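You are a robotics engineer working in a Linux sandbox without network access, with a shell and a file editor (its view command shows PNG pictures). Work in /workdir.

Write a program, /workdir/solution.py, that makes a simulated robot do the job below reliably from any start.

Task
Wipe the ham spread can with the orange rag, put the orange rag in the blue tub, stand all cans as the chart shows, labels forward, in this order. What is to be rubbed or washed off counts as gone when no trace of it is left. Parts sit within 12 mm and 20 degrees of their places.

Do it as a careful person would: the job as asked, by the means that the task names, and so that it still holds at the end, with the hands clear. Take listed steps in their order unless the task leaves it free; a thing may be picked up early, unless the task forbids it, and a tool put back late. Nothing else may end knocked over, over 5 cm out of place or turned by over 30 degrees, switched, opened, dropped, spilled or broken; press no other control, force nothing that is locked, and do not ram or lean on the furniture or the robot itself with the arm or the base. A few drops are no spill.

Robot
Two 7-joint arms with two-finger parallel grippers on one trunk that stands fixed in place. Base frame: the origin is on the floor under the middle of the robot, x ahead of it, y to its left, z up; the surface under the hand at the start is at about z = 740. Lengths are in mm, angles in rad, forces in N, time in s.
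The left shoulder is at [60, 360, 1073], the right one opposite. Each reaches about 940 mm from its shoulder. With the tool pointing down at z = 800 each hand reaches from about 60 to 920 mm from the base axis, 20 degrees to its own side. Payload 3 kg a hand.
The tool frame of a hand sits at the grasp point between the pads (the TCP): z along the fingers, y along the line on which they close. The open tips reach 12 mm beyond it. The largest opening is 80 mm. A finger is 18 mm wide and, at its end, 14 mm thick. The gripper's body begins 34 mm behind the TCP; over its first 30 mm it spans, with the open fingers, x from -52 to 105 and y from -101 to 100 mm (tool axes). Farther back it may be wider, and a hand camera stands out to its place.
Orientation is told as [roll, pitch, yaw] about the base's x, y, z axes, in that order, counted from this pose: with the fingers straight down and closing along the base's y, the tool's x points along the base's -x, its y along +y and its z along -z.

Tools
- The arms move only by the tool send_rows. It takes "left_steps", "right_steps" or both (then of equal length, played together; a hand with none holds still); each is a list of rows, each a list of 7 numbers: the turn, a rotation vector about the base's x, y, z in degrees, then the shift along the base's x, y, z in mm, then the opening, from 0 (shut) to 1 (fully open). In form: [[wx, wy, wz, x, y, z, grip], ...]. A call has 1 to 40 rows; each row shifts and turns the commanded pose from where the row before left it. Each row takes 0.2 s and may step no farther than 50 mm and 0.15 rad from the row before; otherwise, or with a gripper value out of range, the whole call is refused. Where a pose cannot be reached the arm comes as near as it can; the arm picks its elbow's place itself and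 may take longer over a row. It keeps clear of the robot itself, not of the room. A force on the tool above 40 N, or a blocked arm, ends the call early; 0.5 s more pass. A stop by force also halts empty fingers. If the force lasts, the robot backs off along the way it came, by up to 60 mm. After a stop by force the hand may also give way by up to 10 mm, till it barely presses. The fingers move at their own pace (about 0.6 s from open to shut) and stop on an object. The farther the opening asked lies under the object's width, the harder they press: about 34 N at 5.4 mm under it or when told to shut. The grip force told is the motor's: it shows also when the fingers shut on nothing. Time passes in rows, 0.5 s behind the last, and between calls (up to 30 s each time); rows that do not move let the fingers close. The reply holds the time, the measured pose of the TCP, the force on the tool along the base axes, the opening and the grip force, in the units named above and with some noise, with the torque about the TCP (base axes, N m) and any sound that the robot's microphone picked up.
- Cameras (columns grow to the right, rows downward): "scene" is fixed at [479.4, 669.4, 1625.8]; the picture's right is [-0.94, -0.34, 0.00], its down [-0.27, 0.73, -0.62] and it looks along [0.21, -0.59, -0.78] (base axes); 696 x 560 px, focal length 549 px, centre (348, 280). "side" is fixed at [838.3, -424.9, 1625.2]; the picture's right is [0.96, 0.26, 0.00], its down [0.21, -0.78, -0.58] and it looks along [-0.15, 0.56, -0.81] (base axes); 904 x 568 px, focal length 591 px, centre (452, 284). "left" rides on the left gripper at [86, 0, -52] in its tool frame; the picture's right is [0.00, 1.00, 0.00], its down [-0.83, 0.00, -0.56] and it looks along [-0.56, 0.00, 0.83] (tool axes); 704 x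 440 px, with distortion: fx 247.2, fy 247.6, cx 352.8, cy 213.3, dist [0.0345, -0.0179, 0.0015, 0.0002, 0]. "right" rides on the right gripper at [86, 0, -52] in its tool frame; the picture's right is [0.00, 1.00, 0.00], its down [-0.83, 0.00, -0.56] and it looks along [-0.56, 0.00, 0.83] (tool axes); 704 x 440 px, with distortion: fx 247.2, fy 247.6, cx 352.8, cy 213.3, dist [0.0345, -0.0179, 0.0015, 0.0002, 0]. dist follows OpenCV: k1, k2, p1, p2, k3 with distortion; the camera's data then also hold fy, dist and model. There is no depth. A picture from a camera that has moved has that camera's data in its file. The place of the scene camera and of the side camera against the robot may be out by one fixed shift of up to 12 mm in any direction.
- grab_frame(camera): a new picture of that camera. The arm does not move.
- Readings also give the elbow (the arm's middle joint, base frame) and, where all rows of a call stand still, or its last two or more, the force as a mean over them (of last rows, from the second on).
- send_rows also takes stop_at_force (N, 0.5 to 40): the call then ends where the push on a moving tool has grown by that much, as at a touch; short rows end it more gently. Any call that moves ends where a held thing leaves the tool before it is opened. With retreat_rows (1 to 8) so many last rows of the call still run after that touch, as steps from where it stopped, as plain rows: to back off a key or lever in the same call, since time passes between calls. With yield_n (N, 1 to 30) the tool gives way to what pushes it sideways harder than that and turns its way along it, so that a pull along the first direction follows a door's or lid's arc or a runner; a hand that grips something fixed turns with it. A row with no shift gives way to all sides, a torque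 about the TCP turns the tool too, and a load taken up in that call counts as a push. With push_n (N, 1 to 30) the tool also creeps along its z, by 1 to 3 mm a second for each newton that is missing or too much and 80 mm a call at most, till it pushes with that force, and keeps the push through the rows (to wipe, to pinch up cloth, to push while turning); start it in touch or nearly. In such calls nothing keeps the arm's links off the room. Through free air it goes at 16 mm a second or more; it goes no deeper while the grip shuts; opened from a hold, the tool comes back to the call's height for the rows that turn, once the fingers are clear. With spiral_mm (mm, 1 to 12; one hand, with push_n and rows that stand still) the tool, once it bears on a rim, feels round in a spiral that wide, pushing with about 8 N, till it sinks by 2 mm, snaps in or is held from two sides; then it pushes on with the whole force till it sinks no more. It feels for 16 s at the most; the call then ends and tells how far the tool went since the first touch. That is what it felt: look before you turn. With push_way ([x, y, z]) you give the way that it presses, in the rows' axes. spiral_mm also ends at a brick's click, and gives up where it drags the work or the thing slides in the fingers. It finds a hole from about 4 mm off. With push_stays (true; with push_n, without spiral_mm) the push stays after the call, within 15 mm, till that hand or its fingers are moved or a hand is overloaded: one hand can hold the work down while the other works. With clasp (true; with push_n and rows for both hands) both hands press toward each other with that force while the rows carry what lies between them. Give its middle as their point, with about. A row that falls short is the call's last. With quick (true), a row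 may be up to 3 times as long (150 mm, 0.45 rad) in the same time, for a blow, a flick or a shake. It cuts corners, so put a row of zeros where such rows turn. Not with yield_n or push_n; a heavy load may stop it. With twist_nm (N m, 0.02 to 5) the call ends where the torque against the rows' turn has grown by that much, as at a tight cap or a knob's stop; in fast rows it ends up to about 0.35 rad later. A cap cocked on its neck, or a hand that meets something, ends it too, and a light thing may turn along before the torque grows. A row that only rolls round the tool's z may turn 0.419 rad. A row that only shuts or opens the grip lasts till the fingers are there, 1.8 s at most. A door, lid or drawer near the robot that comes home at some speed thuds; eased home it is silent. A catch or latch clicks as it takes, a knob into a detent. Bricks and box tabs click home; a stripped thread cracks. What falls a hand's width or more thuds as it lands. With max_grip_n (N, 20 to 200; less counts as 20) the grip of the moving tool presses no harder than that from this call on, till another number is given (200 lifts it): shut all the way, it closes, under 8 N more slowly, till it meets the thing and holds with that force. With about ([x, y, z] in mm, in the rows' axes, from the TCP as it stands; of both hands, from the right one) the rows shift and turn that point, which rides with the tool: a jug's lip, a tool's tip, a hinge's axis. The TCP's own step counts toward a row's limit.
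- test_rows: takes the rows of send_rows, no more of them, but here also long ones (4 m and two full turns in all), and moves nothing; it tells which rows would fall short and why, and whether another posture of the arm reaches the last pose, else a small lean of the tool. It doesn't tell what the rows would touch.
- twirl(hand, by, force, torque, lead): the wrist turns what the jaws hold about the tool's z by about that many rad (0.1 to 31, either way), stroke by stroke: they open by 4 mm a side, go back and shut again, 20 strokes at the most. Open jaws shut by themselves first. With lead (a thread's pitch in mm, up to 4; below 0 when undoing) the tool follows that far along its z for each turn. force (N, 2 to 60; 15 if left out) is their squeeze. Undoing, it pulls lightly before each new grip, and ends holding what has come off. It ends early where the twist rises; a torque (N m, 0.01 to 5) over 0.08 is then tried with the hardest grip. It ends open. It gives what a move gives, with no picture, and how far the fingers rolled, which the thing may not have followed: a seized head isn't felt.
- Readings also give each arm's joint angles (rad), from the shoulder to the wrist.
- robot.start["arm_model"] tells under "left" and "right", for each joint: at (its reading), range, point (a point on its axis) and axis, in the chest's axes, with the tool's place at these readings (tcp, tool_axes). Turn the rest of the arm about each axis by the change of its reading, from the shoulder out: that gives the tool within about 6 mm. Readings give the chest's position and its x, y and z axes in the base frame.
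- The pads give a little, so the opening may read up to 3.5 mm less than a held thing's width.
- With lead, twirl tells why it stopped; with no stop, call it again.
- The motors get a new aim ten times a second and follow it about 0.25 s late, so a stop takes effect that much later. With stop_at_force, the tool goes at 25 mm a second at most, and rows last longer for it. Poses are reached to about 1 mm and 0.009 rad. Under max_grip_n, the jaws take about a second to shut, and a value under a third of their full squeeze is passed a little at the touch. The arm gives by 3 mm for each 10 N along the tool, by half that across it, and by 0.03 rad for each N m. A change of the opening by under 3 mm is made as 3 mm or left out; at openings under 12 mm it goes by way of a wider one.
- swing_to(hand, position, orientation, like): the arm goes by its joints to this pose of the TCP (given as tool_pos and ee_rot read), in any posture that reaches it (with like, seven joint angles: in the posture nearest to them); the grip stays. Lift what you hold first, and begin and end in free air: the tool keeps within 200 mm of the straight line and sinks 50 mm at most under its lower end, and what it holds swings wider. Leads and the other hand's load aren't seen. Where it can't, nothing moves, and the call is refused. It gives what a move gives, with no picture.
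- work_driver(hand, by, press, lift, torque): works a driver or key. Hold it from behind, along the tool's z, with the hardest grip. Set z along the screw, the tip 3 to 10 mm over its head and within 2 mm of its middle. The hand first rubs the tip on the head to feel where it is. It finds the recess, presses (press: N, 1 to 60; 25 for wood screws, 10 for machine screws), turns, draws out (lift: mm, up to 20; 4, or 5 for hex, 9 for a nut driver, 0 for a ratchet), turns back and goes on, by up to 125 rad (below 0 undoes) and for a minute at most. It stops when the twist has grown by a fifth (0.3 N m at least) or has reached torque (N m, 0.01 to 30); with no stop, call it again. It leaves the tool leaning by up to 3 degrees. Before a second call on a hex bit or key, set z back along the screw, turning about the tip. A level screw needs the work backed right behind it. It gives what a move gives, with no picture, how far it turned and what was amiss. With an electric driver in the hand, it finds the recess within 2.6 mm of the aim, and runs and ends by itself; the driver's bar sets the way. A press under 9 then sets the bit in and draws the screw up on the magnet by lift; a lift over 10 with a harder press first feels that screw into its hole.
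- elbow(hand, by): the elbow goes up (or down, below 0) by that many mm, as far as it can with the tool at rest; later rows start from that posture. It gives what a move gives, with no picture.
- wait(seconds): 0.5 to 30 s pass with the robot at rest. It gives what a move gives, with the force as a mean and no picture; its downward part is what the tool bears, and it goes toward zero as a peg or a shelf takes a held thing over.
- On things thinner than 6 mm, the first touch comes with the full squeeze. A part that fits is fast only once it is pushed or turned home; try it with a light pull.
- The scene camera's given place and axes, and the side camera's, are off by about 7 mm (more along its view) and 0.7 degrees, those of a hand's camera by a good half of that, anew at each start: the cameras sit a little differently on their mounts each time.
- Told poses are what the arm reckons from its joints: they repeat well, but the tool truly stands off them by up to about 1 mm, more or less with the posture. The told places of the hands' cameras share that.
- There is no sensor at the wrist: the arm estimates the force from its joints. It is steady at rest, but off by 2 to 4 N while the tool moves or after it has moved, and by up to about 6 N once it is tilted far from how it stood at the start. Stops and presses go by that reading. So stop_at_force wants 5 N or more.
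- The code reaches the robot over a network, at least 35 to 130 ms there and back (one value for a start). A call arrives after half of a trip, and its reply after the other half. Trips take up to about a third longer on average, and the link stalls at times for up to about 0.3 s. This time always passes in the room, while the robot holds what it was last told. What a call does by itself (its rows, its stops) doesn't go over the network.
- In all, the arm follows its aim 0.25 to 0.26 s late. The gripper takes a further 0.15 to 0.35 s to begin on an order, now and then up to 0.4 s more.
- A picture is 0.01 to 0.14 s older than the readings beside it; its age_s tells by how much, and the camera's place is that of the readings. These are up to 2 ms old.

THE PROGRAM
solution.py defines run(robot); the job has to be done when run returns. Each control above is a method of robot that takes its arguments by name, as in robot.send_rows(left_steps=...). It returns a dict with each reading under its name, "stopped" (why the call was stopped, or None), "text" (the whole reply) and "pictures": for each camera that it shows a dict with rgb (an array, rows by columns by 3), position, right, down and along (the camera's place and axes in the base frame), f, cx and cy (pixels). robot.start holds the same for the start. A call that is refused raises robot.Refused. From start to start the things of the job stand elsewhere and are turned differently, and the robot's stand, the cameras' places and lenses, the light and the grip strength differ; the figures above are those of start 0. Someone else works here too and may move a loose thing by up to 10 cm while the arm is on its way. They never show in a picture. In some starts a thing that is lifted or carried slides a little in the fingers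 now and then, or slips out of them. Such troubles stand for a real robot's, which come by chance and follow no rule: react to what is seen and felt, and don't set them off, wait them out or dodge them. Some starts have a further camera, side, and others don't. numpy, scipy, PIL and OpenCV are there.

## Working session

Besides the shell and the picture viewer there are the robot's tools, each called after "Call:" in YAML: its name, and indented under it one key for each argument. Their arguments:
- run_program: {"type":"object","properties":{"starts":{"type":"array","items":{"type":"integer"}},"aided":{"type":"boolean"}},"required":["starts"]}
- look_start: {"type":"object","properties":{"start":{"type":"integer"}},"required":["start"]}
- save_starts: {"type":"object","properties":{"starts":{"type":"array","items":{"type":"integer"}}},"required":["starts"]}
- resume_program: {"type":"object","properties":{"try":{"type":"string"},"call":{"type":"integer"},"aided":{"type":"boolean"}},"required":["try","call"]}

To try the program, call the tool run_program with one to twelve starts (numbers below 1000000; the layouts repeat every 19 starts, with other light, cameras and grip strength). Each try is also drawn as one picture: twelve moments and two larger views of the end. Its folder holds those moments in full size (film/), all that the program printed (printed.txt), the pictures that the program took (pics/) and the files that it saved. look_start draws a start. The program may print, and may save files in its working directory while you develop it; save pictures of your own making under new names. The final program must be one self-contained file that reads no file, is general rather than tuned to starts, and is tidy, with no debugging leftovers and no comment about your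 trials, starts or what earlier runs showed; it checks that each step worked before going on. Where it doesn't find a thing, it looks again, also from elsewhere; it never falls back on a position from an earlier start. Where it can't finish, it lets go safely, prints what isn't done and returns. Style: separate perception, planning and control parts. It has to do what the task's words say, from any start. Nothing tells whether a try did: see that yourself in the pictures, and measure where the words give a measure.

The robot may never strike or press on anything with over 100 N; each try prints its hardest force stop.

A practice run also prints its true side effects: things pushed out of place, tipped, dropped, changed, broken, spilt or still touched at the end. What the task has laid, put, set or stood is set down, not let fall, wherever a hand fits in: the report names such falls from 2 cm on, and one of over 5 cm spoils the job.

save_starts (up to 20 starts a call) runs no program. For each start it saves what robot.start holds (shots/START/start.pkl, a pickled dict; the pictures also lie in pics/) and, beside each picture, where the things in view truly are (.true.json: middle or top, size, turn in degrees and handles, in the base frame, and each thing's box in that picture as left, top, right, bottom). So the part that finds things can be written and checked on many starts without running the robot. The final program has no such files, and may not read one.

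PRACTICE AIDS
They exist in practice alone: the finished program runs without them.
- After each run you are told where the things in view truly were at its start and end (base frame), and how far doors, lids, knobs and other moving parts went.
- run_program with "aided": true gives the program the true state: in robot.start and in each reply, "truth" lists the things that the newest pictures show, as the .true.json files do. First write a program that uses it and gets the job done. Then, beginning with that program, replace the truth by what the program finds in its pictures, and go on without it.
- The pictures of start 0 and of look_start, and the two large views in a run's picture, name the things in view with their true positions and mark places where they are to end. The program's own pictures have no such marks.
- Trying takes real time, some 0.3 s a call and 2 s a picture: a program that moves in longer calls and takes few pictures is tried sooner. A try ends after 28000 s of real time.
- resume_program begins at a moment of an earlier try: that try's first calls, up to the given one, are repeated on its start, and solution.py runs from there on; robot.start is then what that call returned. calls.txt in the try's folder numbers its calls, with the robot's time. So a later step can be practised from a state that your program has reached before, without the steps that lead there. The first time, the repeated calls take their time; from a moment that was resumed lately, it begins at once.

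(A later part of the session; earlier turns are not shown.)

```bash
cd /workdir && cat src/60_moves.py src/70_control.py
```

```text
# ======================================================================================
# Planning: grips on a can
# ======================================================================================

YAW_STEP = 5.0
TILTS, DEPTHS = (0.0, 12, -12, 22, -22, 30, -30, 37, -37, 45, -45), (20.0, 15, 11)
GRIPS = np.meshgrid(np.arange(0, 360, YAW_STEP), TILTS, DEPTHS, indexing="ij")      # depth: of the TCP under the lid
MAX_GAP, STRAY_GAP, OPEN_GAP, RELEASE_GAP = 80.0, 70.0, 67.0, 62.0
PALM = 32.5                           # how far a can may reach behind the TCP
APPROACH, HOVER, LIFT = 42.0, 62.0, CAN_H + 15.0      # over a grip: to feel down from, to look from, to carry at


@dataclass(frozen=True, eq=False)
class Move:
    """A can taken by one hand at a pose, and set down as `goal` shows it."""
    hand: str
    can: Can
    pick: Pose
    goal: Can

    @property
    def held(self):
        return self.can.held_in((self.pick.position, self.pick.axes))


class Roll(Move):
    """A lying can rolled to the goal under the shut fingers, which touch it at `pick`."""


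def resting_pose(hand, held, goal):
    """The pose of the hand that brings a held can (given in the tool's frame) to the goal(s)."""
    axes = goal.axes @ held.axes.T
    return pose_of(hand, goal.centre - axes @ held.centre, axes)


def pose_costs(hand, poses, obstacles, points, least_room, allowed=True):
    """How awkward it is to take or leave a can at each of the poses; infinite where it can't be done."""
    spare = np.minimum(reach_to_spare(hand, poses), reach_to_spare(hand, poses.raised(LIFT)))
    costs, fits = np.full(spare.shape, np.inf), (spare > 1.5) & allowed
    if fits.any():
        poses = poses[fits]
        wrist, _, roll = posture(hand, poses)
        room = np.minimum(obstacles.room(placed(poses, points)), obstacles.room(wrist[:, None]) - 60)
        costs[fits] = np.where(room < least_room, np.inf,
                               np.abs(poses.tilt) / 15 * np.where(poses.tilt < 0, 1.3, 1.0) + np.abs(poses.bank) / 15
                               + 0.3 * np.maximum(10 - room, 0) + np.maximum(1.3 - spare[fits] / 20, 0) ** 2
                               + ((roll - np.mean(ROLL_RANGE)) / np.ptp(ROLL_RANGE) * 2) ** 4)
    return costs


def standing_grips(hand, foot, obstacles):
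    """The poses of GRIPS on a can that stands at foot, and their costs."""
    yaw, tilt, depth = GRIPS
    poses = hand_pose(hand, foot + UP * (CAN_H - depth[..., None]), yaw, tilt)
    clears_palm = np.abs(level(tilt)[..., 1]) * CAN_R + level(tilt)[..., 0] * depth < PALM
    return poses, pose_costs(hand, poses, obstacles, hand_points(OPEN_GAP - 2), 3.5, clears_palm) + (20 - depth) / 8


CLOSING_HAND = hand_points(STRAY_GAP, finger_points(2 * CAN_R + 2))


def stray_grips(hand, can, obstacles):
    """Grips from all sides near both ends of a can in any pose, and their costs; a row for each slant to its axis."""
    slant, turn, shallow = (grid.reshape(len(grid), -1) for grid in np.meshgrid(
        np.arange(-180.0, 180.0, 15.0), np.arange(0.0, 360.0, 7.5), (0.0, 4.0, 8.0), indexing="ij"))
    height = np.where(np.abs(slant) <= 90, 1, -1) * (CAN_H / 2 - np.where(np.abs(wrap(2 * slant)) < 80, 19, 14))
    offset = -level(turn) * (shallow * level(slant)[..., 1].round())[..., None]
    poses = pose_of(hand, can.world(height[..., None] * UP + offset), can.axes @ tool_axes(turn, slant))
    allowed = (np.abs(poses.bank) < 36) & (np.abs(poses.tilt) < 62)
    costs = [pose_costs(hand, poses.backed(by), obstacles, CLOSING_HAND, 1.5, allowed) for by in (0.0, APPROACH / 2, APPROACH)]
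    return poses, np.max(costs, axis=0) + shallow / 5


# ======================================================================================
# Planning: which can goes where next
# ======================================================================================

REGRIP_COST, LAYING_COST = 2.5, 10.0
ROLL_STEP = 18.0                      # as far as a can rolls under the ends of the fingers


class Planner:
    """Finds the next move for a scene as it stands."""

    def __init__(self, scene, hands=HANDS):
        self.scene, self.hands, self.tables = scene, hands, {}

    def distrust(self, hand, poses):
        """A cost on poses like those at which something went wrong."""
        return sum(1.5 * (distance(poses.position, bad.position) < 15) * (np.abs(poses.yaw - bad.yaw) < 25)
                   * (1 + (np.abs(poses.tilt - bad.tilt) + np.abs(poses.bank - bad.bank) < 12))
                   for bad_hand, bad in self.scene.bad_grips if bad_hand == hand)

    def grips(self, hand, can, foot):
        """Poses and costs of the grips on the can if it stood at foot."""
        key = (hand, can if distance(can.foot, foot) < 220 else None, tuple(np.round(foot)))
        if key not in self.tables:
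            poses, costs = standing_grips(hand, foot, Obstacles(self.scene, but=can))
            self.tables[key] = poses, costs + self.distrust(hand, poses)
        return self.tables[key]

    def is_free(self, can, foot):
        return (self.scene.off_tub(foot) > CAN_R + 8
                and all(room_to_can(foot - UP * 500, other) > CAN_R + 2 for other in self.scene.cans_but(can)))

    def spots_for(self, can):
        scene = self.scene
        spots = scene.bare_spots + [scene.cell_foot(cell) for cell in scene.open_cells()]
        return [spot for spot in spots if self.is_free(can, spot)]

    def between(self, can, start, end):
        """Costs by hand, step of turn and grip of taking the standing can from one foot to another."""
        ends = [[self.grips(hand, can, foot)[1] for foot in (start, end)] for hand in self.hands]
        return np.array([[pick + np.roll(place, -steps, axis=0) for steps in range(len(pick))] for pick, place in ends])

    def direct(self, can, foot, front, extra=0.0):
        """The best few moves that take a standing can to foot with its label toward front, with their costs."""
        costs = self.between(can, can.foot, foot)[:, round(wrap(front - can.front) / YAW_STEP)]
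        for hand, table in zip(self.hands, costs):
            for index in zip(*np.unravel_index(np.argsort(table, axis=None)[:24:2], table.shape)):
                yield table[index] + extra, Move(hand, can, self.grips(hand, can, can.foot)[0][index],
                                                 Can.standing(foot, front, can.kind))

    def by_way_of(self, can, spot, foot=None):
        """Moves to a spot; with foot, they turn the can so that a second move can take it on to there."""
        first = self.between(can, can.foot, spot).min((0, 2, 3, 4))
        second = np.zeros_like(first)
        if foot is not None:
            onward = ndimage.maximum_filter1d(self.between(can, spot, foot).min((0, 2, 3, 4)), 3, mode="wrap")
            second = onward[(round((self.scene.forward - can.front) / YAW_STEP) - np.arange(len(first))) % len(first)]
        best = np.argmin(first + second)
        return self.direct(can, spot, can.front + best * YAW_STEP, second[best] + REGRIP_COST)

    def first_workable(self, candidates):
        """The cheapest of the moves for which there is a way through the air, or None."""
        for cost, move in sorted(candidates, key=lambda candidate: candidate[0]):
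            if np.isfinite(cost) and route(move.hand, move.pick,
                                           resting_pose(move.hand, move.held, move.goal).raised(LIFT),
                                           Obstacles(self.scene, but=move.can),
                                           hand_points(2 * CAN_R, move.held.outline())):
                return move
        return None

    def stocking_move(self):
        """A move toward filling the lowest open step that can be filled, or None."""
        scene = self.scene
        loose = [can for can in scene.standing_cans() if not scene.is_home(can)]
        for row in range(ROWS):
            jobs = [(can, scene.cell_foot(cell)) for cell in scene.open_cells() for can in loose
                    if cell[0] == row and can.kind == scene.wanted[cell] and self.is_free(can, scene.cell_foot(cell))]
            moves = [found for can, foot in jobs for found in self.direct(can, foot, scene.forward)]
            move = self.first_workable(found for found in moves if found[0] < 2 * REGRIP_COST)
            if move is None:
                move = self.first_workable(moves + [found for can, foot in jobs for spot in self.spots_for(can)
                                                    for found in self.by_way_of(can, spot, foot)])
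            if move:
                return move
        return None

    def clearing_move(self, can, spots):
        """A move that takes a standing can to one of the spots, or None."""
        return self.first_workable(found for spot in spots for found in self.by_way_of(can, spot))

    def resting_places(self, held, can):
        """Many goals for a held can: upright on a free spot if its lid can be on top, or else lying in a tray."""
        axis, yaws = held.axes[:, 2], np.arange(0.0, 360.0, 10.0)
        tilt = np.degrees(np.arctan2(-axis[0], -axis[2]))
        centres = [spot + UP * CAN_H / 2 for spot in self.spots_for(can)]
        if not -92 < tilt < 55:
            tilt -= 90 * np.sign(tilt)
            centres = [frame.world([*share * half, TRAY_Z + CAN_R]) for frame, half in self.scene.trays
                       for share in itertools.product((-0.35, 0.0, 0.35), repeat=2)]
            centres += [spot + UP * CAN_R for spot in self.scene.bare_spots if spot[2] < TRAY_Z - 1]
        return Can(np.repeat(np.reshape(centres, (-1, 3)), len(yaws), axis=0),
                   np.tile(tool_axes(yaws, tilt) @ held.axes, (len(centres), 1, 1)))

    def lying_costs(self, goals, obstacles):
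        """How awkward it would be to take each of many lying cans by its lid end."""
        axes = goals.axes[..., 2]
        return LAYING_COST + np.min([
            pose_costs(hand, hand_pose(hand, goals.centre + 30 * axes + 6 * UP, heading_of(-axes), np.full(len(axes), 30.0)),
                       obstacles, hand_points(MAX_GAP), 3.0) for hand in self.hands], axis=0).clip(max=LAYING_COST)

    def best_rest(self, hand, held, can=None):
        """The cost and the goal of the easiest way to set a held can down anywhere."""
        goals, obstacles = self.resting_places(held, can), Obstacles(self.scene, can, LOW_FLOOR)
        if not len(goals.centre):
            return np.inf, None
        poses = resting_pose(hand, held, goals)
        fits = Obstacles(self.scene, can, floor=0.0).room(placed(poses.raised(LIP_H + 2), held.outline(0.0))) > 1
        costs = pose_costs(hand, poses, obstacles, hand_points(RELEASE_GAP), 3.0, fits) + self.distrust(hand, poses)
        if goals.axes[0, 2, 2] > 0.5:
            costs += goals.centre[:, 2] > TRAY_Z + CAN_H / 2 + 5          # rather not on the stand
        else:
            costs += self.lying_costs(goals, obstacles) + 2 * (goals.centre[:, 2] < TRAY_Z + CAN_R - 1)
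        return costs.min(), Can(goals.centre[costs.argmin()], goals.axes[costs.argmin()], held.kind)

    def rescues(self, can, obstacles):
        """Moves that stand a stray can up or, failing that, lay it down handily in a tray; with their costs."""
        for hand in self.hands:
            poses, costs = stray_grips(hand, can, obstacles)
            for row, table in enumerate(costs + self.distrust(hand, poses)):
                if np.isfinite(table.min()):
                    move = Move(hand, can, poses[row, table.argmin()], can)
                    cost, goal = self.best_rest(hand, move.held, can)
                    if cost < 2 * LAYING_COST:
                        yield table.min() + cost, replace(move, goal=goal)

    def unbarring_move(self, can, fixtures):
        """A move that takes away one of the standing cans that bar the way to a stray one, or None."""
        def bars(other, pose):
            return room_to_can(placed(pose, CLOSING_HAND), other).min() < 4

        ways = [(cost, way, [other for other in self.scene.standing_cans() if bars(other, way.pick)])
                for cost, way in self.rescues(can, fixtures)]
        for _, way, barring in sorted(ways, key=lambda found: found[0] + LAYING_COST * len(found[2]))[:4]:
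            poses = way.pick, resting_pose(way.hand, way.held, way.goal)
            spots = [spot for spot in self.spots_for(None) if distance(spot, way.goal.centre) > 150
                     and not any(bars(Can.standing(spot), pose) for pose in poses)]
            moves = [self.clearing_move(other, spots) for other in barring]
            if 0 < len(moves) <= len(spots) and all(moves):
                return moves[0]
        return None

    def rolling_move(self, can, fixtures):
        """A roll of a lying can away from a wall that leaves no room for a finger, or None."""
        def has_room(lying):
            return any(np.isfinite(stray_grips(hand, lying, fixtures)[1]).any() for hand in self.hands)

        if abs(can.lean - 90) > 5 or has_room(can):
            return None
        obstacles, fist, rolls = Obstacles(self.scene, can, floor=0.0), hand_points(0.0), []
        for heading in heading_of(can.axes[:, 2]) + np.array([-90, 90]):
            step = ROLL_STEP * level(heading)
            goals = [replace(can, centre=can.centre + count * step) for count in (1, 2)]
            if any(map(has_room, itertools.takewhile(lambda goal: obstacles.room(goal.outline(0.0)) > 0, goals))):
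                for hand, along in itertools.product(self.hands, (0, -12, 12)):
                    touch = can.centre + along * can.axes[:, 2] + UP * (CAN_R + 12) - step / 2
                    pose, cost = easiest_pose(hand, touch, obstacles, fist, HOVER, heading, tilts=(0, 15, -15, 30, 40))
                    if np.isfinite(cost) and obstacles.room(placed(pose.shifted(2 * step), fist)) > 2:
                        rolls.append((cost + abs(along) / 12, Roll(hand, can, pose, goals[0])))
        return min(rolls, key=lambda found: found[0])[1] if rolls else None

    def rescue_move(self, can):
        """A move that takes up a stray can or makes room for that; or None."""
        obstacles = Obstacles(self.scene, can, LOW_FLOOR)
        fixtures = obstacles.without(self.scene.standing_cans())
        return (self.first_workable(self.rescues(can, obstacles)) or self.unbarring_move(can, fixtures)
                or self.rolling_move(can, fixtures))

    def next_move(self):
        """First pick up strays, then stock the stand; if it is blocked, take wrong cans out of it."""
        scene = self.scene
        strays = sorted((can for can in scene.cans if not scene.stands_firm(can)), key=lambda can: -can.centre[2])
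        misplaced = [can for can in scene.standing_cans() if scene.cell_of(can) and not scene.is_home(can)]
        spots = [spot for spot in scene.bare_spots if self.is_free(None, spot)]
        return (first_found(map(self.rescue_move, strays)) or self.stocking_move()
                or first_found(self.clearing_move(can, spots) for can in misplaced))


# ======================================================================================
# Control: moving the hands, gripping and taking pictures
# ======================================================================================

class Mishap(Exception):
    """Something did not go as planned; the scene has to be looked at again."""


class FellShort(Mishap):
    """An arm could not take a pose."""


FREE_PACE, CARRY_PACE = (46.0, 8.0), (32.0, 7.0)      # mm and degrees a row, at the most
STILL = (0.0,) * 6
LIGHT_PUSH = 4.0                                       # N
ELBOW_UP = [0.0, 0.0, 0.0, 2.3, 0.0, 1.0, 0.0]         # joint angles (rad) of an arm in its usual posture


class Rig:
    """The robot, with its latest readings and the corrections of its cameras."""

    def __init__(self, robot):
        self.robot, self.readings = robot, robot.start
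        self.mounts = {hand: np.zeros(6) for hand in HANDS}
        self.opening = {hand: min(1.0, self.gap(hand) / MAX_GAP) for hand in HANDS}

    def tool(self, hand):
        """The TCP and the tool's axes as measured."""
        turn = Rotation.from_euler("xyz", self.readings[hand + "_ee_rot"]).as_matrix()
        return np.array(self.readings[hand + "_tool_pos"], float), turn @ TOOL_DOWN

    def pose(self, hand):
        return pose_of(hand, *self.tool(hand))

    def gap(self, hand):
        return float(self.readings[hand + "_finger_gap"])

    def force(self, hand):
        return np.array(self.readings[hand + "_ft_force"], float)

    def twist(self, hand):
        """How far the upper arm has rolled away from the posture with the elbow up, in rad."""
        return abs(self.readings[hand + "_joint angles"][2])

    def look(self, hand):
        picture = self.robot.grab_frame(camera=hand)["pictures"][hand]
        return View(picture, hand, self.tool(hand), self.gap(hand), self.mounts[hand])

    def send(self, hand, steps, **options):
        """Play steps (turn and shift) at the present opening. Returns why they were stopped, or None."""
        rows = [[*map(float, step), self.opening[hand]] for step in steps]
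        for first in range(0, len(rows), 40):
            self.readings = self.robot.send_rows(**{hand + "_steps": rows[first:first + 40]}, **options)
            if self.readings["stopped"]:
                return self.readings["stopped"]
        return None

    def steps_along(self, hand, legs, pace):
        """Steps that follow each leg (an array of poses) with a soft start and stop."""
        position, axes = self.tool(hand)
        steps = []
        for leg in legs:
            track = np.column_stack([leg.position, *np.broadcast_arrays(leg.yaw, leg.tilt, leg.bank)])
            change = np.linalg.norm(np.diff(track, axis=0).reshape(-1, 2, 3), axis=-1)
            effort = np.append(0, np.cumsum(1e-6 + np.max(change / pace, axis=1)))
            count = int(np.ceil(effort[-1] + 1.2))
            speed = np.minimum(1.0, 0.4 * np.minimum(np.arange(count), np.arange(count)[::-1]) + 0.4)
            speed = speed if speed.sum() >= effort[-1] else np.insert(speed, count // 2, 1.0)
            for mark in np.cumsum(speed) / speed.sum() * effort[-1]:
                place, angles = np.reshape([np.interp(mark, effort, column) for column in track.T], (2, 3))
                aim = tool_axes(*angles)
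                turn = Rotation.from_matrix(aim @ axes.T).as_rotvec(degrees=True)
                parts = int(np.ceil(max(np.linalg.norm(turn) / 8.5, np.linalg.norm(place - position) / 49.5, 1)))
                steps += [np.append(turn, place - position) / parts] * parts
                position, axes = place, aim
        return steps + [STILL]

    def miss(self, hand, pose):
        """How far the hand is from a pose, in mm and degrees."""
        tcp, axes = self.tool(hand)
        return distance(tcp, pose.position), np.degrees(Rotation.from_matrix(axes @ pose.axes.T).magnitude())

    def follow(self, hand, legs, pace=FREE_PACE):
        """Move through free air along the legs, and check that the hand arrived."""
        stopped = self.send(hand, self.steps_along(hand, legs, pace))
        if stopped:
            raise Mishap(stopped)
        shift, turn = self.miss(hand, legs[-1][-1])
        if shift > 8 or turn > 5:
            raise FellShort(f"the {hand} hand fell short by {shift:.0f} mm and {turn:.0f} degrees")

    def shift_to(self, hand, pose, pace=FREE_PACE):
        self.follow(hand, [blend(self.pose(hand), pose, np.linspace(0, 1, 2))], pace)

    def raise_elbow(self, hand):
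        self.readings = self.robot.elbow(hand=hand, by=150)

    def swing_to(self, hand, pose):
        """Go by the joints to a pose in free air, ending with the elbow up."""
        turn = Rotation.from_matrix(pose.axes @ TOOL_DOWN).as_euler("xyz")
        self.readings = self.robot.swing_to(hand=hand, position=pose.position.tolist(),
                                            orientation=turn.tolist(), like=ELBOW_UP)

    def feel_along(self, hand, shift, force):
        """Move slowly by a shift. Returns whether a touch ended the move."""
        count = max(1, int(np.ceil(np.linalg.norm(shift) / 4.5)))
        stopped = self.send(hand, [(0, 0, 0, *shift / count)] * count, stop_at_force=force)
        if stopped and "as much as was asked" not in stopped:
            raise Mishap(stopped)
        return stopped is not None

    def feel_down(self, hand, z, force):
        return self.feel_along(hand, UP * (z - self.tool(hand)[0][2]), force)

    def stroke(self, hand, shifts):
        """Go through shifts while pressing down lightly."""
        stopped = self.send(hand, [(0, 0, 0, *shift) for shift in shifts], push_n=LIGHT_PUSH, push_way=[0, 0, -1])
        if stopped:
            raise Mishap(stopped)

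    def set_jaws(self, hand, gap):
        """Open or shut the fingers, and return the gap that they reached."""
        self.opening[hand] = gap / MAX_GAP
        self.send(hand, [STILL])
        return self.gap(hand)

    def pinch(self, hand):
        """Shut the fingers while they press lightly on what is under them, and return their gap."""
        self.opening[hand] = 0.0
        self.send(hand, [STILL] * 6, push_n=LIGHT_PUSH, push_way=[0, 0, -1])
        return self.gap(hand)
```

```bash
cd /workdir && cat src/75_looking.py src/80_rag.py
```

```text
# ======================================================================================
# Control: getting about and looking
# ======================================================================================

PARKED = np.array([450.0, 420.0, 1060.0])
USUAL_STAND = np.array([780.0, 0.0])
# Poses of the left hand for a look round (the right one mirrors them): place, yaw and tilt.
LOOK_ROUND = [((560, 250, 1010), 0, 0), ((620, 380, 980), -40, 15), ((700, 330, 1000), -100, 0),
              ((690, 200, 1000), -175, -15), ((680, 40, 980), -45, 10), ((640, 120, 970), 30, -10),
              ((690, 160, 1000), 70, 0)]
SHELF_LOOKS = [((-110, 40, 945), -10, 20), ((-70, 130, 960), -25, 15)]      # the same, in the stand's frame
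CHART_LOOKS = [(0, -20, 1110), (-50, 60, 1090), (-50, -100, 1090), (-90, 0, 1130)]
RAG_TRAVEL_Z = OVER_CANS + HANGING_RAG[:, 2].max() + 2
RAG_HEIGHTS = TABLE_Z + np.array([10.0, 35.0, 65.0, 95.0])


def other_hand(hand):
    return HANDS[1 - HANDS.index(hand)]


class Surveyor:
    """Moves one hand at a time over the table, with the other one parked, and keeps the scene up to date."""

    def __init__(self, robot):
        self.rig = Rig(robot)
        self.scene = None
        self.rag_hand = None
        self.held = {}                # hand: the can in it, in the tool's frame
        self.parked = set()
        self.rounds = 0

    def empty_hands(self):
        return [hand for hand in HANDS if hand != self.rag_hand]

    def points(self, hand):
        """The hand with what it carries."""
        load = self.held[hand].outline() if hand in self.held else HANGING_RAG if hand == self.rag_hand else ()
        return hand_points(self.rig.gap(hand), load)

    def way_to(self, hand, goal):
        return route(hand, self.rig.pose(hand), goal, Obstacles(self.scene), self.points(hand))

    def go(self, hand, goal):
        legs = self.way_to(hand, goal)
        if legs is None:
            raise Mishap(f"there is no clear way for the {hand} hand")
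        self.parked.discard(hand)
        if self.rig.twist(hand) > 0.65:
            self.rig.raise_elbow(hand)
        self.rig.follow(hand, legs, CARRY_PACE if hand in self.held or hand == self.rag_hand else FREE_PACE)

    def park(self, hand):
        """Take the hand out of the way, and bring its arm back into the usual posture."""
        if hand in self.parked:
            return
        rig, rest = self.rig, hand_pose(hand, PARKED * [1, SIDE[hand], 1], 0.0, 0.0)
        try:
            self.go(hand, rest)
        except FellShort:
            rig.swing_to(hand, rest)
        if rig.twist(hand) > 0.3:
            rig.swing_to(hand, rest)
        self.parked.add(hand)

    def travel(self, hand, goal):
        self.park(other_hand(hand))
        self.go(hand, goal)

    def look(self, hand):
        """A picture, with a rag that hangs from the hand blanked out."""
        view = self.rig.look(hand)
        if hand == self.rag_hand:
            return view.without([placed(replace(self.rig.pose(hand), tilt=0.0, bank=0.0), HANGING_RAG)])
        return view

    def looks_from(self, hand, poses):
        """Pictures from those of the poses that the hand can get to."""
        self.park(other_hand(hand))
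        views = []
        for pose in poses:
            lowest = RAG_TRAVEL_Z if hand == self.rag_hand else 0.0
            pose = within_reach(hand, pose.at_height(max(pose.position[2], lowest)), 6.0)
            if self.way_to(hand, pose):
                self.go(hand, pose)
                views.append(self.look(hand))
        return views

    def look_round(self):
        """Pictures of the whole table, from somewhat other places each time."""
        shift = np.zeros(3)
        if self.scene is not None:
            shift[:2] = 0.8 * (self.scene.stand.origin - USUAL_STAND)
        views = []
        for hand in sorted(HANDS, key=lambda hand: hand in self.parked):
            mirror, poses = np.array([1, SIDE[hand], 1]), []
            for count, (place, yaw, tilt) in enumerate(LOOK_ROUND):
                usual = mirror * place
                place = usual + shift + 25 * min(self.rounds, 1) * level(137.0 * (self.rounds + count))
                poses.append(hand_pose(hand, place, SIDE[hand] * yaw + bearing(hand, place) - bearing(hand, usual), tilt))
            if self.scene is not None and any(self.scene.cell_of(can) for can in self.scene.cans):
                stand = self.scene.stand
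                poses += [hand_pose(hand, stand.world(mirror * place), stand.heading + SIDE[hand] * yaw, tilt)
                          for place, yaw, tilt in SHELF_LOOKS]
            views += self.looks_from(hand, poses)
        self.rounds += 1
        return views

    def survey(self):
        """Look at everything afresh."""
        views = self.look_round()
        if self.scene is None:
            stand = calibrate(views, self.rig.mounts) > 150 and find_stand(views)
            if not stand:
                raise Mishap("the can stand is not to be seen")
            self.scene = Scene(stand, Frame(stand.world([CHART_BEHIND - 30, 0, 0])[:2], stand.heading))
        scene = self.scene
        scene.tub = find_tub(views, Plan(*WORK_AREA, 2.5)) or scene.tub
        if scene.tub is None:
            raise Mishap("the tub is not to be seen")
        if scene.wanted is None:
            self.study_chart()
        self.locate_cans(views)
        scene.trays = scene.trays or find_trays(scene)
        if self.rag_hand is None:
            self.locate_rag(views, Plan(*WORK_AREA, 3.0), RAG_HEIGHTS)

    def locate_cans(self, views):
        """Find the cans; if one is missing, look closely at unread labels and at where cans stood before."""
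        scene = self.scene
        before, scene.cans = scene.cans, find_cans(views, scene)
        if scene.missing_kinds(scene.cans):
            doubtful = [can for can in scene.cans if can.kind == NO_KIND]
            gone = [old for old in before if all(distance(old.centre, can.centre) > 50 for can in scene.cans)]
            scene.cans += gone
            for can in doubtful + gone:
                views = views + self.close_look(can.centre + UP * 104, -30.0, (20, 10, 30, 0, 37))
            scene.cans = find_cans(views, scene)

    def close_look(self, point, beyond, tilts):
        """A picture, or none, taken by the empty hand that gets most easily to about that point."""
        options = [(*easiest_pose(hand, point, Obstacles(self.scene), self.points(hand), past=(beyond, 0.0),
                                  tilts=tilts), hand) for hand in self.empty_hands()]
        pose, _, hand = min(options, key=lambda option: option[1] + (option[2] in self.parked))
        return self.looks_from(hand, [pose])

    def locate_rag(self, views, plan, heights):
        scene = self.scene
        scene.rag, overhang = rag_in_tub(views, scene.tub)
        scene.overhang = overhang if scene.rag else np.inf
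        scene.rag = scene.rag or find_rag(views, plan, heights)

    def study_chart(self):
        stand = self.scene.stand
        hand = "left" if stand.origin[1] > 0 else "right"
        for place in CHART_LOOKS:
            for view in self.looks_from(hand, [hand_pose(hand, stand.world(place), stand.heading, 50.0)]):
                found = read_chart(view, stand)
                if found:
                    self.scene.chart, self.scene.wanted = found
                    return
        raise Mishap("the chart can't be read")


# ======================================================================================
# Control: work with the rag
# ======================================================================================

PINCH_GAP, DROP_GAP, LEAST_RAG_GAP = 60.0, 40.0, 1.2
CLEAN = 0.028


def laps_round(radii):
    """Shifts that lead round a point, one lap for each radius, and begin and end at it."""
    laps = np.linspace(0, len(radii) + 0.5, 16 * len(radii) + 9)
    radius = np.interp(laps, [0, *(np.arange(len(radii))[:, None] + [0.3, 1.1]).ravel(), laps[-1]],
                       [0, *np.repeat(radii, 2), 0])
    return np.diff(radius[:, None] * level(360 * laps), axis=0)


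class Wiper(Surveyor):
    """Takes up the rag, wipes a lid with it and lays it in the tub."""

    def pinch_pose(self, hand, rag):
        obstacles = Obstacles(self.scene, floor=TABLE_Z - 30)
        obstacles.blocks = [block for block in obstacles.blocks if block.room(rag.middle * [1, 1, 0]) > 25]
        return easiest_pose(hand, rag.middle + UP * 12, obstacles, hand_points(PINCH_GAP), 200.0, rag.heading)

    def rub_pose(self, hand, can):
        return easiest_pose(hand, can.lid + UP * 20, Obstacles(self.scene), hand_points(5.0), 150.0)

    def tub_pose(self, hand):
        tub = self.scene.tub
        return easiest_pose(hand, tub.world([0, 0, TUB_FLOOR + 22]), Obstacles(replace(self.scene, tub=None), floor=0.0),
                            hand_points(DROP_GAP), 220.0, tub.heading, tilts=(0, 10, -10, 20))

    def peer_at(self, hand, point):
        """Pictures of a point past the rag that hangs from the hand: past one side, then past the other."""
        poses = [easiest_pose(hand, np.append(point[:2], RAG_TRAVEL_Z), Obstacles(self.scene), self.points(hand),
                              past=(65.0, side), tilts=(-10, 0, -20, -30)) for side in (-125.0, 125.0)]
        for pose, cost in sorted(poses, key=lambda found: found[1]):
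            if np.isfinite(cost):
                yield from self.looks_from(hand, [pose])

    def take_rag(self, can=None):
        """Pinch up the rag with the hand that best reaches it, the tub and the can to be wiped."""
        rig, scene = self.rig, self.scene
        if scene.rag is None:
            raise Mishap("the rag is not to be seen")
        hand = min(HANDS, key=lambda hand: min(self.pinch_pose(hand, scene.rag)[1], 50) + min(self.tub_pose(hand)[1], 20)
                   + (min(self.rub_pose(hand, can)[1], 20) if can else 0))
        rig.set_jaws(hand, PINCH_GAP)
        for _ in range(3):
            pose, cost = self.pinch_pose(hand, scene.rag)
            if not np.isfinite(cost):
                raise Mishap("the rag is out of reach")
            self.travel(hand, pose.at_height(max(pose.position[2] + 50, OVER_CANS + 45)))
            before = scene.rag
            self.locate_rag([self.look(hand)], Plan.around(before.middle, 220, 2.0), [before.middle[2]])
            if scene.rag is None:
                raise Mishap("the rag is no longer where it was")
            if np.linalg.norm(scene.rag.middle - before.middle) < 20:
                break
        rig.shift_to(hand, pose.raised(35.0))
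        rig.feel_down(hand, TABLE_Z + 8, 6.0)
        if rig.pinch(hand) < LEAST_RAG_GAP:
            raise Mishap("the fingers missed the rag")
        if before.middle[2] < TABLE_Z + 15 and scene.off_tub(before.middle) > 0:
            scene.bare_spots.append(np.append(before.middle[:2], TABLE_Z))
        self.rag_hand, scene.rag, scene.overhang = hand, None, np.inf
        rig.shift_to(hand, within_reach(hand, pose.at_height(RAG_TRAVEL_Z)), CARRY_PACE)

    def check_rag_held(self):
        if self.rig.gap(self.rag_hand) < LEAST_RAG_GAP:
            self.rag_hand = None
            raise Mishap("the rag has slipped out of the fingers")

    def inspect_lid(self, can, views):
        """The can as the first view of its whole lid shows it, and how much smear is on the lid."""
        for view in views:
            seen = find_again(can, self.scene.cans, view)
            smear = smear_on(seen, view) if seen else None
            if smear is not None:
                self.scene.update(can, seen)
                return seen, smear
        raise Mishap(f"the {can.name} is no longer where it was")

    def rub(self, hand, can, radii):
        rig = self.rig
        pose, cost = self.rub_pose(hand, can)
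        if not np.isfinite(cost):
            raise Mishap(f"the {can.name} is out of the rag's reach")
        self.travel(hand, pose.at_height(RAG_TRAVEL_Z))
        rig.shift_to(hand, pose.raised(18.0), (15.0, 5.0))
        if not rig.feel_down(hand, can.lid[2] + 8, 5.0):
            raise Mishap(f"the rag did not meet the {can.name}")
        rig.stroke(hand, laps_round(radii))
        rig.shift_to(hand, pose.at_height(RAG_TRAVEL_Z), CARRY_PACE)

    def wipe(self, can):
        """Rub the can's lid until no smear shows on it."""
        if self.rag_hand is None:
            self.take_rag(can)
        hand = self.rag_hand
        can, _ = self.inspect_lid(can, self.peer_at(hand, can.lid))
        for _ in range(3):
            self.check_rag_held()
            self.rub(hand, can, (12, 6, 14, 9, 12))
            can, smear = self.inspect_lid(can, self.peer_at(hand, can.lid))
            if smear < CLEAN:
                return
        raise Mishap(f"the smear on the {can.name} does not come off")

    def lid_is_clean(self, can):
        """Look at the lid from close by, with an empty hand."""
        return self.inspect_lid(can, self.close_look(can.lid + UP * 55, -10.0, (-10, 0, -20, 10, 20)))[1] < CLEAN

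    def lay_rag_in_tub(self):
        """Let the rag down into the tub, circling so that its corners slip off the rim, and look how it lies."""
        rig, scene = self.rig, self.scene
        if self.rag_hand is None:
            self.take_rag()
        hand = self.rag_hand
        middle = scene.tub.world([0, 0, TUB_TOP])
        nearby = Plan.around(middle, 240, 2.0)
        tub = first_found(find_tub([view], nearby) for view in self.peer_at(hand, middle))
        if tub is None:
            raise Mishap("the tub is no longer where it was")
        scene.tub = tub
        pose, cost = self.tub_pose(hand)
        if not np.isfinite(cost):
            raise Mishap("the tub is out of reach")
        self.travel(hand, pose.at_height(RAG_TRAVEL_Z))
        self.check_rag_held()
        rig.shift_to(hand, pose.raised(45.0), (14.0, 5.0))
        rig.send(hand, [(0, 0, 0, *shift) for shift in (laps_round([1.0]) * [22, 30, 0]) @ turn_z(tub.heading).T])
        rig.feel_down(hand, pose.position[2], 6.0)
        rig.set_jaws(hand, DROP_GAP)
        self.rag_hand = None
        rig.shift_to(hand, pose.at_height(OVER_CANS + 40), (20.0, 5.0))
        views = self.looks_from(hand, [easiest_pose(hand, middle + UP * 150, Obstacles(scene), self.points(hand), 0.0,
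                                                    tub.heading + 90, (beyond, 0.0), (-20, -10, -30))[0]
                                       for beyond in (10.0, 90.0)])
        scene.tub = find_tub(views, nearby) or tub
        self.locate_rag(views, nearby, RAG_HEIGHTS)
```

```bash
cd /workdir && cat src/85_cans.py src/90_job.py dev/tail.py dev/drop.py dev/sum.sh
```

```text
# ======================================================================================
# Control: work with the cans
# ======================================================================================

HELD_GAP = 2 * CAN_R - 0.6
TOUCH_FORCE = 5.0


class Stocker(Wiper):
    """Also takes up cans and sets them down."""

    def look_at(self, hand, can):
        """The can under the hand as a new picture shows it."""
        scene = self.scene
        seen = (find_again if scene.stands_firm(can) else find_stray_again)(can, scene.cans_but(can), self.look(hand))
        if seen is None:
            raise Mishap(f"the {can.name} is not where it should be")
        scene.update(can, seen)
        return seen

    def approach(self, move):
        """Bring the open hand over the can."""
        rig, scene, hand = self.rig, self.scene, move.hand
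        self.park(other_hand(hand))
        gap = OPEN_GAP - 3 * bool(scene.cell_of(move.can)) if scene.stands_firm(move.can) else STRAY_GAP
        if abs(rig.gap(hand) - gap) > 2:
            rig.set_jaws(hand, gap)
        self.travel(hand, within_reach(hand, move.pick.backed(APPROACH).raised(HOVER - APPROACH)))

    def roll(self, hand, can, pose, shift):
        """Roll a lying can by a shift under the ends of the shut fingers, which go twice as far."""
        rig = self.rig
        rig.set_jaws(hand, 0.0)
        rig.shift_to(hand, pose.raised(12.0))
        if not rig.feel_down(hand, pose.position[2] - 6, TOUCH_FORCE):
            raise Mishap(f"the fingers did not meet the {can.name}")
        rig.stroke(hand, [shift / 6] * 12 + [np.zeros(3)] * 2)
        rig.shift_to(hand, rig.pose(hand).raised(HOVER), CARRY_PACE)
        rig.set_jaws(hand, STRAY_GAP)
        rolled = can.nudged(shift, np.degrees(np.cross(UP, shift) / CAN_R))
        self.scene.update(can, rolled)
        self.look_at(hand, rolled)

    def grasp(self, hand, can, pose):
        rig = self.rig
        rig.shift_to(hand, pose.backed(APPROACH))
        if rig.feel_along(hand, pose.position - pose.backed(APPROACH).position, 9.0):
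            raise Mishap(f"the fingers met something on their way down to the {can.name}")
        if abs(rig.set_jaws(hand, 0.0) - HELD_GAP) > 2.5:
            raise Mishap(f"the fingers did not close on the {can.name}")
        self.held[hand] = between_pads(replace(can, match=0.0).held_in(rig.tool(hand)))
        self.scene.take(can)
        self.look_at_held(hand, 0.0 if self.scene.stands_firm(can) else 4.0)

    def look_at_held(self, hand, doubt):
        """Find how the can lies in the hand now."""
        view = self.look(hand)
        self.held[hand] = between_pads(fit_held(self.held[hand].carried_by(view.tool), view, doubt).held_in(view.tool))

    def pose_for(self, hand, goal):
        """The pose that brings the held can to the goal, if the hand can take it."""
        pose = resting_pose(hand, self.held[hand], goal)
        room = Obstacles(self.scene, floor=LOW_FLOOR).room(placed(pose, hand_points(RELEASE_GAP)))
        if room < 0 or reach_to_spare(hand, pose) < -5:
            self.scene.bad_grips.append((hand, pose))
            raise Mishap(f"the {goal.name} lies askew in the fingers")
        return pose

    def lower(self, hand, goal):
        """Let the held can down till it touches, looking twice how it lies in the hand. Returns the pose aimed at."""
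        rig = self.rig
        for height, end, force in ((LIFT, 24.0, 12.0), (24.0, -9.0, TOUCH_FORCE)):
            self.look_at_held(hand, 3.0)
            pose = self.pose_for(hand, goal)
            rig.shift_to(hand, pose.raised(height), (20.0, 5.0))
            if rig.feel_down(hand, pose.position[2] + end, force):
                return pose
        self.scene.bad_grips.append((hand, pose))
        raise Mishap(f"the {goal.name} found nothing to rest on")

    def place(self, hand, goal):
        """Set the held can down as the goal shows it, and see that it stays there."""
        rig, scene = self.rig, self.scene
        for miss in (0.0, -3.0, 3.0):
            self.travel(hand, self.pose_for(hand, goal).raised(LIFT))
            pose = self.lower(hand, goal.nudged(miss * level(scene.stand.heading), (0, 0, 0)))
            if rig.tool(hand)[0][2] < pose.position[2] + LIP_H - 1.2:
                break
        else:
            scene.bad_grips.append((hand, pose))
            raise Mishap(f"the {goal.name} does not go down into its place")
        rig.set_jaws(hand, RELEASE_GAP)
        del self.held[hand]
        scene.put(goal)
        rig.shift_to(hand, within_reach(hand, pose.raised(HOVER)), CARRY_PACE)
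        self.look_at(hand, goal)

    def put_aside(self, hand):
        """Set the held can down wherever that is easiest."""
        cost, goal = Planner(self.scene).best_rest(hand, self.held[hand])
        if not np.isfinite(cost):
            raise Mishap(f"there is no free spot for the {self.held[hand].name}")
        self.place(hand, goal)

    def carry_out(self, move):
        """Make the move, unless a close look shows that the can has shifted and it has to be planned anew."""
        scene, hand = self.scene, move.hand
        try:
            self.approach(move)
            can = self.look_at(hand, move.can)
            if max(distance(can.foot, move.can.foot), distance(can.lid, move.can.lid)) > 7:
                return
            pose = move.pick.shifted(can.centre - move.can.centre)
            if isinstance(move, Roll):
                self.roll(hand, can, pose, move.goal.centre - move.can.centre)
                return
            self.grasp(hand, can, pose)
        except Mishap:
            scene.bad_grips.append((hand, move.pick))
            raise
        if scene.stands_firm(move.can):
            self.place(hand, move.goal)
        else:
            self.put_aside(hand)

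    def free_hands(self):
        """After a mishap: set down a can that is still held, and open fingers that hold nothing."""
        rig = self.rig
        for hand in HANDS:
            if hand == self.rag_hand and rig.gap(hand) < LEAST_RAG_GAP:
                self.rag_hand = None
            if hand in self.held and abs(rig.set_jaws(hand, 0.0) - HELD_GAP) < 4:
                self.look_at_held(hand, 4.0)
                self.put_aside(hand)
            if hand in self.held:                       # keep clear of where it fell, until it has been seen
                self.scene.cans.append(replace(self.held.pop(hand).carried_by(rig.tool(hand)), kind=NO_KIND))
            if hand != self.rag_hand and rig.opening[hand] == 0:
                rig.set_jaws(hand, OPEN_GAP)

    def let_go(self, hand):
        """Set down what the hand still holds on whatever is under it."""
        rig, start = self.rig, self.rig.pose(hand)
        if hand in self.held or hand == self.rag_hand:
            rig.feel_down(hand, TABLE_Z + 30, 6.0)
            rig.set_jaws(hand, RELEASE_GAP)
            self.held.pop(hand, None)
            self.rag_hand = None if hand == self.rag_hand else self.rag_hand
            rig.shift_to(hand, start)


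# ======================================================================================
# The job
# ======================================================================================

DIRTY_KIND = KINDS.index("ham spread")
MOST_MOVES, MOST_IDLE_ROUNDS = 50, 7


class Job:
    """Goes through the steps in their order; after a mishap it looks afresh and takes up what is open."""

    def __init__(self, robot):
        self.worker = Stocker(robot)
        self.wiped = False
        self.rag_tries = self.moves = 0

    def rag_is_put_away(self):
        """The rag lies in the tub; after several tries, a corner may rest on the rim."""
        return self.worker.scene.overhang < (12 if self.rag_tries < 3 else 90)

    def undone(self):
        scene = self.worker.scene
        if scene is None or scene.wanted is None:
            return ["all of the job"]
        return (["wiping the ham spread can"] * (not self.wiped)
                + ["putting the rag in the tub"] * (not self.rag_is_put_away())
                + [f"standing the {KINDS[scene.wanted[cell]]} can on step {cell[0] + 1}, place {cell[1] + 1}"
                   for cell in scene.open_cells()])

    def make(self, move):
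        if move is None:
            raise Mishap("no can that is still wanted can be seen and reached")
        self.moves += 1
        if self.moves > MOST_MOVES:
            raise Mishap("the cans have been moved too often")
        self.worker.carry_out(move)

    def dirty_can(self):
        """The can to be wiped, stood up first if it has fallen over."""
        scene = self.worker.scene
        while True:
            can = first_found(can for can in scene.cans if can.kind == DIRTY_KIND)
            if can is None:
                raise Mishap("the ham spread can is not to be seen")
            if scene.stands_firm(can):
                return can
            self.make(Planner(scene, self.worker.empty_hands()).rescue_move(can))

    def wipe_and_put_rag_away(self):
        worker = self.worker
        while not (self.wiped and self.rag_is_put_away()):
            if not self.wiped:
                worker.wipe(self.dirty_can())
                self.wiped = True
            worker.lay_rag_in_tub()
            self.rag_tries += 1
            if self.rag_tries > 6:
                raise Mishap("the rag does not stay in the tub")
            if self.rag_is_put_away():
                self.wiped = worker.lid_is_clean(self.dirty_can())

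    def stand_cans(self):
        while self.worker.scene.open_cells():
            self.make(Planner(self.worker.scene).next_move())

    def work(self):
        self.wipe_and_put_rag_away()
        self.stand_cans()

    def attempt(self, action, *arguments):
        """Carry out an action. Returns whether it went through without a mishap."""
        try:
            action(*arguments)
        except (Mishap, self.worker.rig.robot.Refused) as trouble:
            print("Mishap:", trouble)
            return False
        return True

    def recover(self):
        """Leave no can in a hand: on a free spot if that can be done, or else right where it is."""
        if not any(self.attempt(self.worker.free_hands) for _ in range(3)):
            for hand in list(self.worker.held):
                self.attempt(self.worker.let_go, hand)

    def run(self):
        worker = self.worker
        rounds = Counter()            # how often the work has got stuck with the same parts undone
        while max(rounds.values(), default=0) < MOST_IDLE_ROUNDS:
            if self.attempt(worker.survey):
                if not self.undone():
                    break
                self.attempt(self.work)
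            self.recover()
            rounds[len(self.undone())] += 1
        for action, hand in itertools.product((worker.let_go, worker.park), HANDS):
            self.attempt(action, hand)
        for part in self.undone():
            print("Not done:", part)


def run(robot):
    Job(robot).run()


# ---- development recorder
import pickle as _pk, time as _tm, traceback as _tb, sys as _sys
np.set_printoptions(precision=1,suppress=True,linewidth=200)
_PICS=[]; _M=[]; _LOG=open('log.txt','w')
def log(*a): print(*a,file=_LOG,flush=True)
def _rec(self,hand):
    r=self.robot.grab_frame(camera=hand); p=dict(r['pictures'][hand]); f=_sys._getframe(1); names=[]
    while f and len(names)<3:
        if not f.f_code.co_name.startswith(('<','_')) and f.f_code.co_name not in('look','looks_from','inspect_lid'): names.append(f.f_code.co_name)
        f=f.f_back
    p.update(cam=hand,tag='survey' if names[0]=='look_round' else names[0],truth=r.get('truth'),state={k:v for k,v in self.readings.items() if k not in('pictures','text','truth','arm_model')})
    ok,buf=cv2.imencode('.jpg',p['rgb'],[cv2.IMWRITE_JPEG_QUALITY,93,cv2.IMWRITE_JPEG_SAMPLING_FACTOR,cv2.IMWRITE_JPEG_SAMPLING_FACTOR_444]); q=dict(p,rgb=None,png=buf); _PICS.append(q); self.truth=r.get('truth'); _M[:]=[self.mounts]
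    log('  pic',len(_PICS)-1,hand,p['tag'],self.readings['time_s'])
    return View(p,hand,self.tool(hand),self.gap(hand),self.mounts[hand])
Rig.look=_rec
_send=Rig.send; _N=[0]
def _send2(self,hand,steps,**o):
    out=_send(self,hand,steps,**o); r=self.readings; _R[:]=[self]
    if out or o or len(steps)==1: log('  send',hand,len(steps),o,r['time_s'],r[hand+'_tool_pos'],'F',r[hand+'_ft_force'],'gap',r[hand+'_finger_gap'],out and out[:200])
    ex=[l for l in r['text'].split('\n') if not l.startswith(('left','right','chest','time')) and l.strip() and (not out or l[:30] not in out and out[:30] not in l)]
    if ex: log('  text',ex)
    return out
Rig.send=_send2; _R=[]
def _true(can):
    t=getattr(_R[0],'truth',None) if _R else None
    t=[x for x in (t or []) if x['name'].endswith(' can')]
    if not t or can is None: return ''
    x=min(t,key=lambda x:np.linalg.norm(can.centre-x['centre']))
    return f"err {can.centre-x['centre']} front {wrap(can.front-x['yaw']+90):.0f} lean {can.lean:.1f}/{x['tilt']} {'' if x['name']==can.name else x['name']}"
def _wrap(name,show):
    f=globals()[name]
    def g(*a,**k):
        out=f(*a,**k); log('  '+name,show(out,*a)); return out
    globals()[name]=g
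_wrap('find_again',lambda o,*a: o and f"{o.name} {o.centre} moved {o.centre-a[0].centre} m {o.match:.2f} {_true(o)}")
_wrap('find_stray_again',lambda o,*a: o and f"{o.name} {o.centre} moved {o.centre-a[0].centre} axis {np.round(o.axes[:,2],2).tolist()} m {o.match:.2f} {_true(o)}")
_wrap('find_stray',lambda o,*a: o and f"{o.name} {o.centre} axis {np.round(o.axes[:,2],2).tolist()} m {o.match:.2f}")
_wrap('find_trays',lambda o,*a: [(f.origin,round(f.heading),h) for f,h in o])
_wrap('fit_held',lambda o,*a: f"moved {o.centre-a[0].centre} spin {wrap(o.front-a[0].front):.1f} m {o.match:.2f} {_true(o)}")
_wrap('smear_on',lambda o,*a: o and round(o,3))
_wrap('find_rag',lambda o,*a: o and (o.middle,round(o.heading),len(o.covered)))
_wrap('rag_in_tub',lambda o,*a: (o[0] and (o[0].middle,len(o[0].covered)),o[1]))
_wrap('find_tub',lambda o,*a: o and (o.origin,o.heading))
_wrap('find_cans',lambda o,*a: f"{len(o)} "+' '.join(f"{c.kind}:{c.centre}{c.front:.0f}/{c.match:.2f}"+(f"L{c.lean:.0f}" if c.lean>2 else '') for c in o))
for _n in('raise_elbow','swing_to'):
    def _mk(n,f):
        def g(self,hand,*a):
            q=self.twist(hand); p=self.tool(hand)[0]; f(self,hand,*a); log('  '+n,hand,q,'->',self.twist(hand),self.tool(hand)[0]-p,self.readings['stopped'])
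        return g
    setattr(Rig,_n,_mk(_n,getattr(Rig,_n)))
_nm=Planner.next_move
def _nm2(self):
    t=_tm.process_time(); m=_nm(self)
    e=m and resting_pose(m.hand,m.held,m.goal)
    log('MOVE',m and f"{m.hand} {m.can.name} {m.can.centre} L{m.can.lean:.0f} -> {self.scene.cell_of(m.goal) or m.goal.centre} L{m.goal.lean:.0f} yaw {m.pick.yaw:.0f}->{e.yaw:.0f} tilt {m.pick.tilt:.0f}->{e.tilt:.0f} bank {m.pick.bank:.0f} held {m.held.centre}",f'cpu {_tm.process_time()-t:.1f}'); return m
Planner.next_move=_nm2
_mi=Mishap.__init__
def _mi2(self,*a): _mi(self,*a); log('MISHAP',*a)
Mishap.__init__=_mi2
_S=[]
_sv=Surveyor.survey
def _sv2(self):
    _sv(self); s=self.scene; f=lambda f:(f.origin,f.heading)
    _S.append(dict(pic=len(_PICS),cans=[(c.centre,c.axes,c.kind,c.match) for c in s.cans],stocked=set(s.stocked),bare=list(s.bare_spots)))
    _pk.dump(dict(stand=f(s.stand),tub=f(s.tub),chart=f(s.chart),trays=[(f(a),h) for a,h in s.trays],states=_S),open('scene.pkl','wb'))
Surveyor.survey=_sv2
_run=run
def run(robot):
    try: _run(robot)
    except Exception: log(_tb.format_exc()); print(_tb.format_exc()[-400:])
    finally:
        _pk.dump(_PICS,open('pics.pkl','wb'))
        if _M: np.save('mounts.npy',np.array([_M[0]['left'],_M[0]['right']]))


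# ---- development: deliberate drops
_rng=[None]; _DROP=dict(n=0,every=3,most=4,done=0)
_follow=Rig.follow
def _follow2(self,hand,legs,pace=FREE_PACE):
    if _rng[0] is None: _rng[0]=np.random.default_rng(int(self.robot.start['pictures']['scene']['rgb'].sum()))
    if _DROP.get('armed') and pace==CARRY_PACE and abs(self.gap(hand)-53.5)<2:
        _DROP['armed']=False; _DROP['done']+=1
        steps=self.steps_along(hand,legs,pace)+[STILL]*3; k=int(_rng[0].integers(3,len(steps)-4))
        rows=[[*map(float,s),0] for s in steps[:k]]+[[*map(float,s),0.8] for s in steps[k:k+3]]
        for f in range(0,len(rows),40): self.readings=self.robot.send_rows(**{hand+'_steps':rows[f:f+40]})
        self.send(hand,[STILL]); log('DROP',k,len(steps),self.readings[hand+'_tool_pos'],self.readings['stopped'],[l for l in self.readings['text'].split('\n') if not l.startswith(('left','right','chest','time')) and l.strip()])
        raise Mishap('dropped')
    return _follow(self,hand,legs,pace)
Rig.follow=_follow2
_co=Stocker.carry_out
def _co2(self,move):
    _DROP['n']+=1; _DROP['armed']=_DROP['n']%_DROP['every']==0 and _DROP['done']<_DROP['most'] and move.can.lean<3; return _co(self,move)
Stocker.carry_out=_co2
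_print=print
def print(*a,**k):
    if k or not str(a[0]).startswith(('Mishap','Not done')): _print(*a,**k)
    else: log('PRINT',*a)
#!/bin/bash
# trouble summary of runs
for d in "$@"; do echo == $d; grep -nE "^(MOVE|MISHAP|DROP|Trace|  File|[A-Za-z]*Error)|find_stray" $d/log.txt | grep -vE "L0 -> \(., .\) L0|MISHAP dropped|MISHAP no can that" | sed -E 's/ cpu .*//; s/ held .*//; s/ can / /; s/  +/ /g; s/ None \[\]//' | cut -c1-170 | awk '{k=$0; sub(/^[0-9]+:/,"",k); gsub(/[0-9.-]+/,"",k); c[k]++; if (c[k]<=3 || k ~ /MOVE [lr]|DROP|again/) print}' | head -${N:-40}; done
```

```bash
cd /workdir && N=60 dev/sum.sh runs/013_start161 runs/013_start160; ls runs/013_start161; cat runs/013_start161/printed.txt | tail; cat runs/013_start160/printed.txt | tail
```

```text
== runs/013_start161
90:DROP 12 21 [728.1, 136.2, 932.8]
115: find_stray tomato paste [676.9 172.3 788.3] axis [-1.0, -0.02, -0.01] m 0.87
116: find_stray None
120: find_stray tomato paste [677.1 172.4 788.3] axis [-1.0, -0.02, -0.0] m 0.88
123:MOVE right tomato paste [677.1 172.4 788.3] L90 -> [602. 102. 784.] L0 yaw 1->140 tilt 15->-75 bank 0
126: find_stray_again tomato paste [676.8 172.1 788.2] moved [-0.3 -0.3 -0.1] axis [-1.0, -0.03, 0.0] m 0.90 err [0.8 0.1 0.2] front -89 lean 89.8/90 
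166:DROP 28 34 [721.6, 112.2, 933.1]
236:DROP 10 25 [710.0, -237.0, 956.0]
297:MOVE left herring [866.4 224.6 788. ] L0 -> [602. 102. 784.] L0 yaw -35->-15 tilt 12->12 bank 0
306:DROP 6 23 [804.4, 196.3, 930.5]
332:MOVE left herring [846.3 217.8 788. ] L0 -> [602. 102. 784.] L0 yaw 20->-45 tilt 0->-0 bank 0
416:MOVE left coconut cream [783.9 218.2 788. ] L0 -> [602. 102. 784.] L0 yaw -100->-140 tilt 0->-0 bank 0
== runs/013_start160
91:DROP 18 23 [724.6, 158.2, 932.6]
162:DROP 12 18 [788.1, 160.4, 955.1]
186: find_stray None
190: find_stray None
235:DROP 12 22 [809.6, 68.4, 960.3]
261: find_stray None
262: find_stray herring [828.1 135.8 857.4] axis [0.07, 0.0, 1.0] m 0.82
268:MOVE left herring [830.1 136.1 857.5] L0 -> [693. 303. 788.] L0 yaw 8->-30 tilt 15->15 bank 0
272: find_stray_again herring [828.1 137. 856.9] moved [-2. 0.9 -0.6] axis [0.07, 0.0, 1.0] m 0.85 err [ 1.1 1. -0.1] front 0 lean 3.9/4 
312:DROP 10 28 [860.7, 300.8, 977.0]
409:MOVE None
431: find_stray chicken loaf [792.9 227.5 800.9] axis [0.06, 0.49, -0.87] m 0.87
434:MOVE left chicken loaf [792.9 227.5 800.9] L151 -> [779.4 336.1 771. ] L90 yaw -83->-60 tilt 47->-15 bank 7
437: find_stray_again chicken loaf [793.5 228.3 801.5] moved [0.6 0.8 0.6] axis [0.06, 0.46, -0.88] m 0.88 err [1.5 0.3 1.5] front -177 lean 152.1/151 
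450: find_stray_again chicken loaf [778. 335. 771.8] moved [-1.4 -1.1 0.8] axis [-0.51, 0.86, 0.02] m 0.90 err [1. 1. 0.8] front -90 lean 89.1/90 
451:MOVE left chicken loaf [778. 335. 771.8] L89 -> [ 666.8 -212.4 788. ] L0 yaw -59->-180 tilt 14->-75 bank 3
454: find_stray_again chicken loaf [778.3 334. 771.5] moved [ 0.4 -1. -0.3] axis [-0.51, 0.86, -0.01] m 0.93 err [1.3 0. 0.5] front -90 lean 90.3/90 
calls.txt
film
film.png
log.txt
mounts.npy
pics
pics.pkl
printed.txt
scene.pkl
solution.py
```

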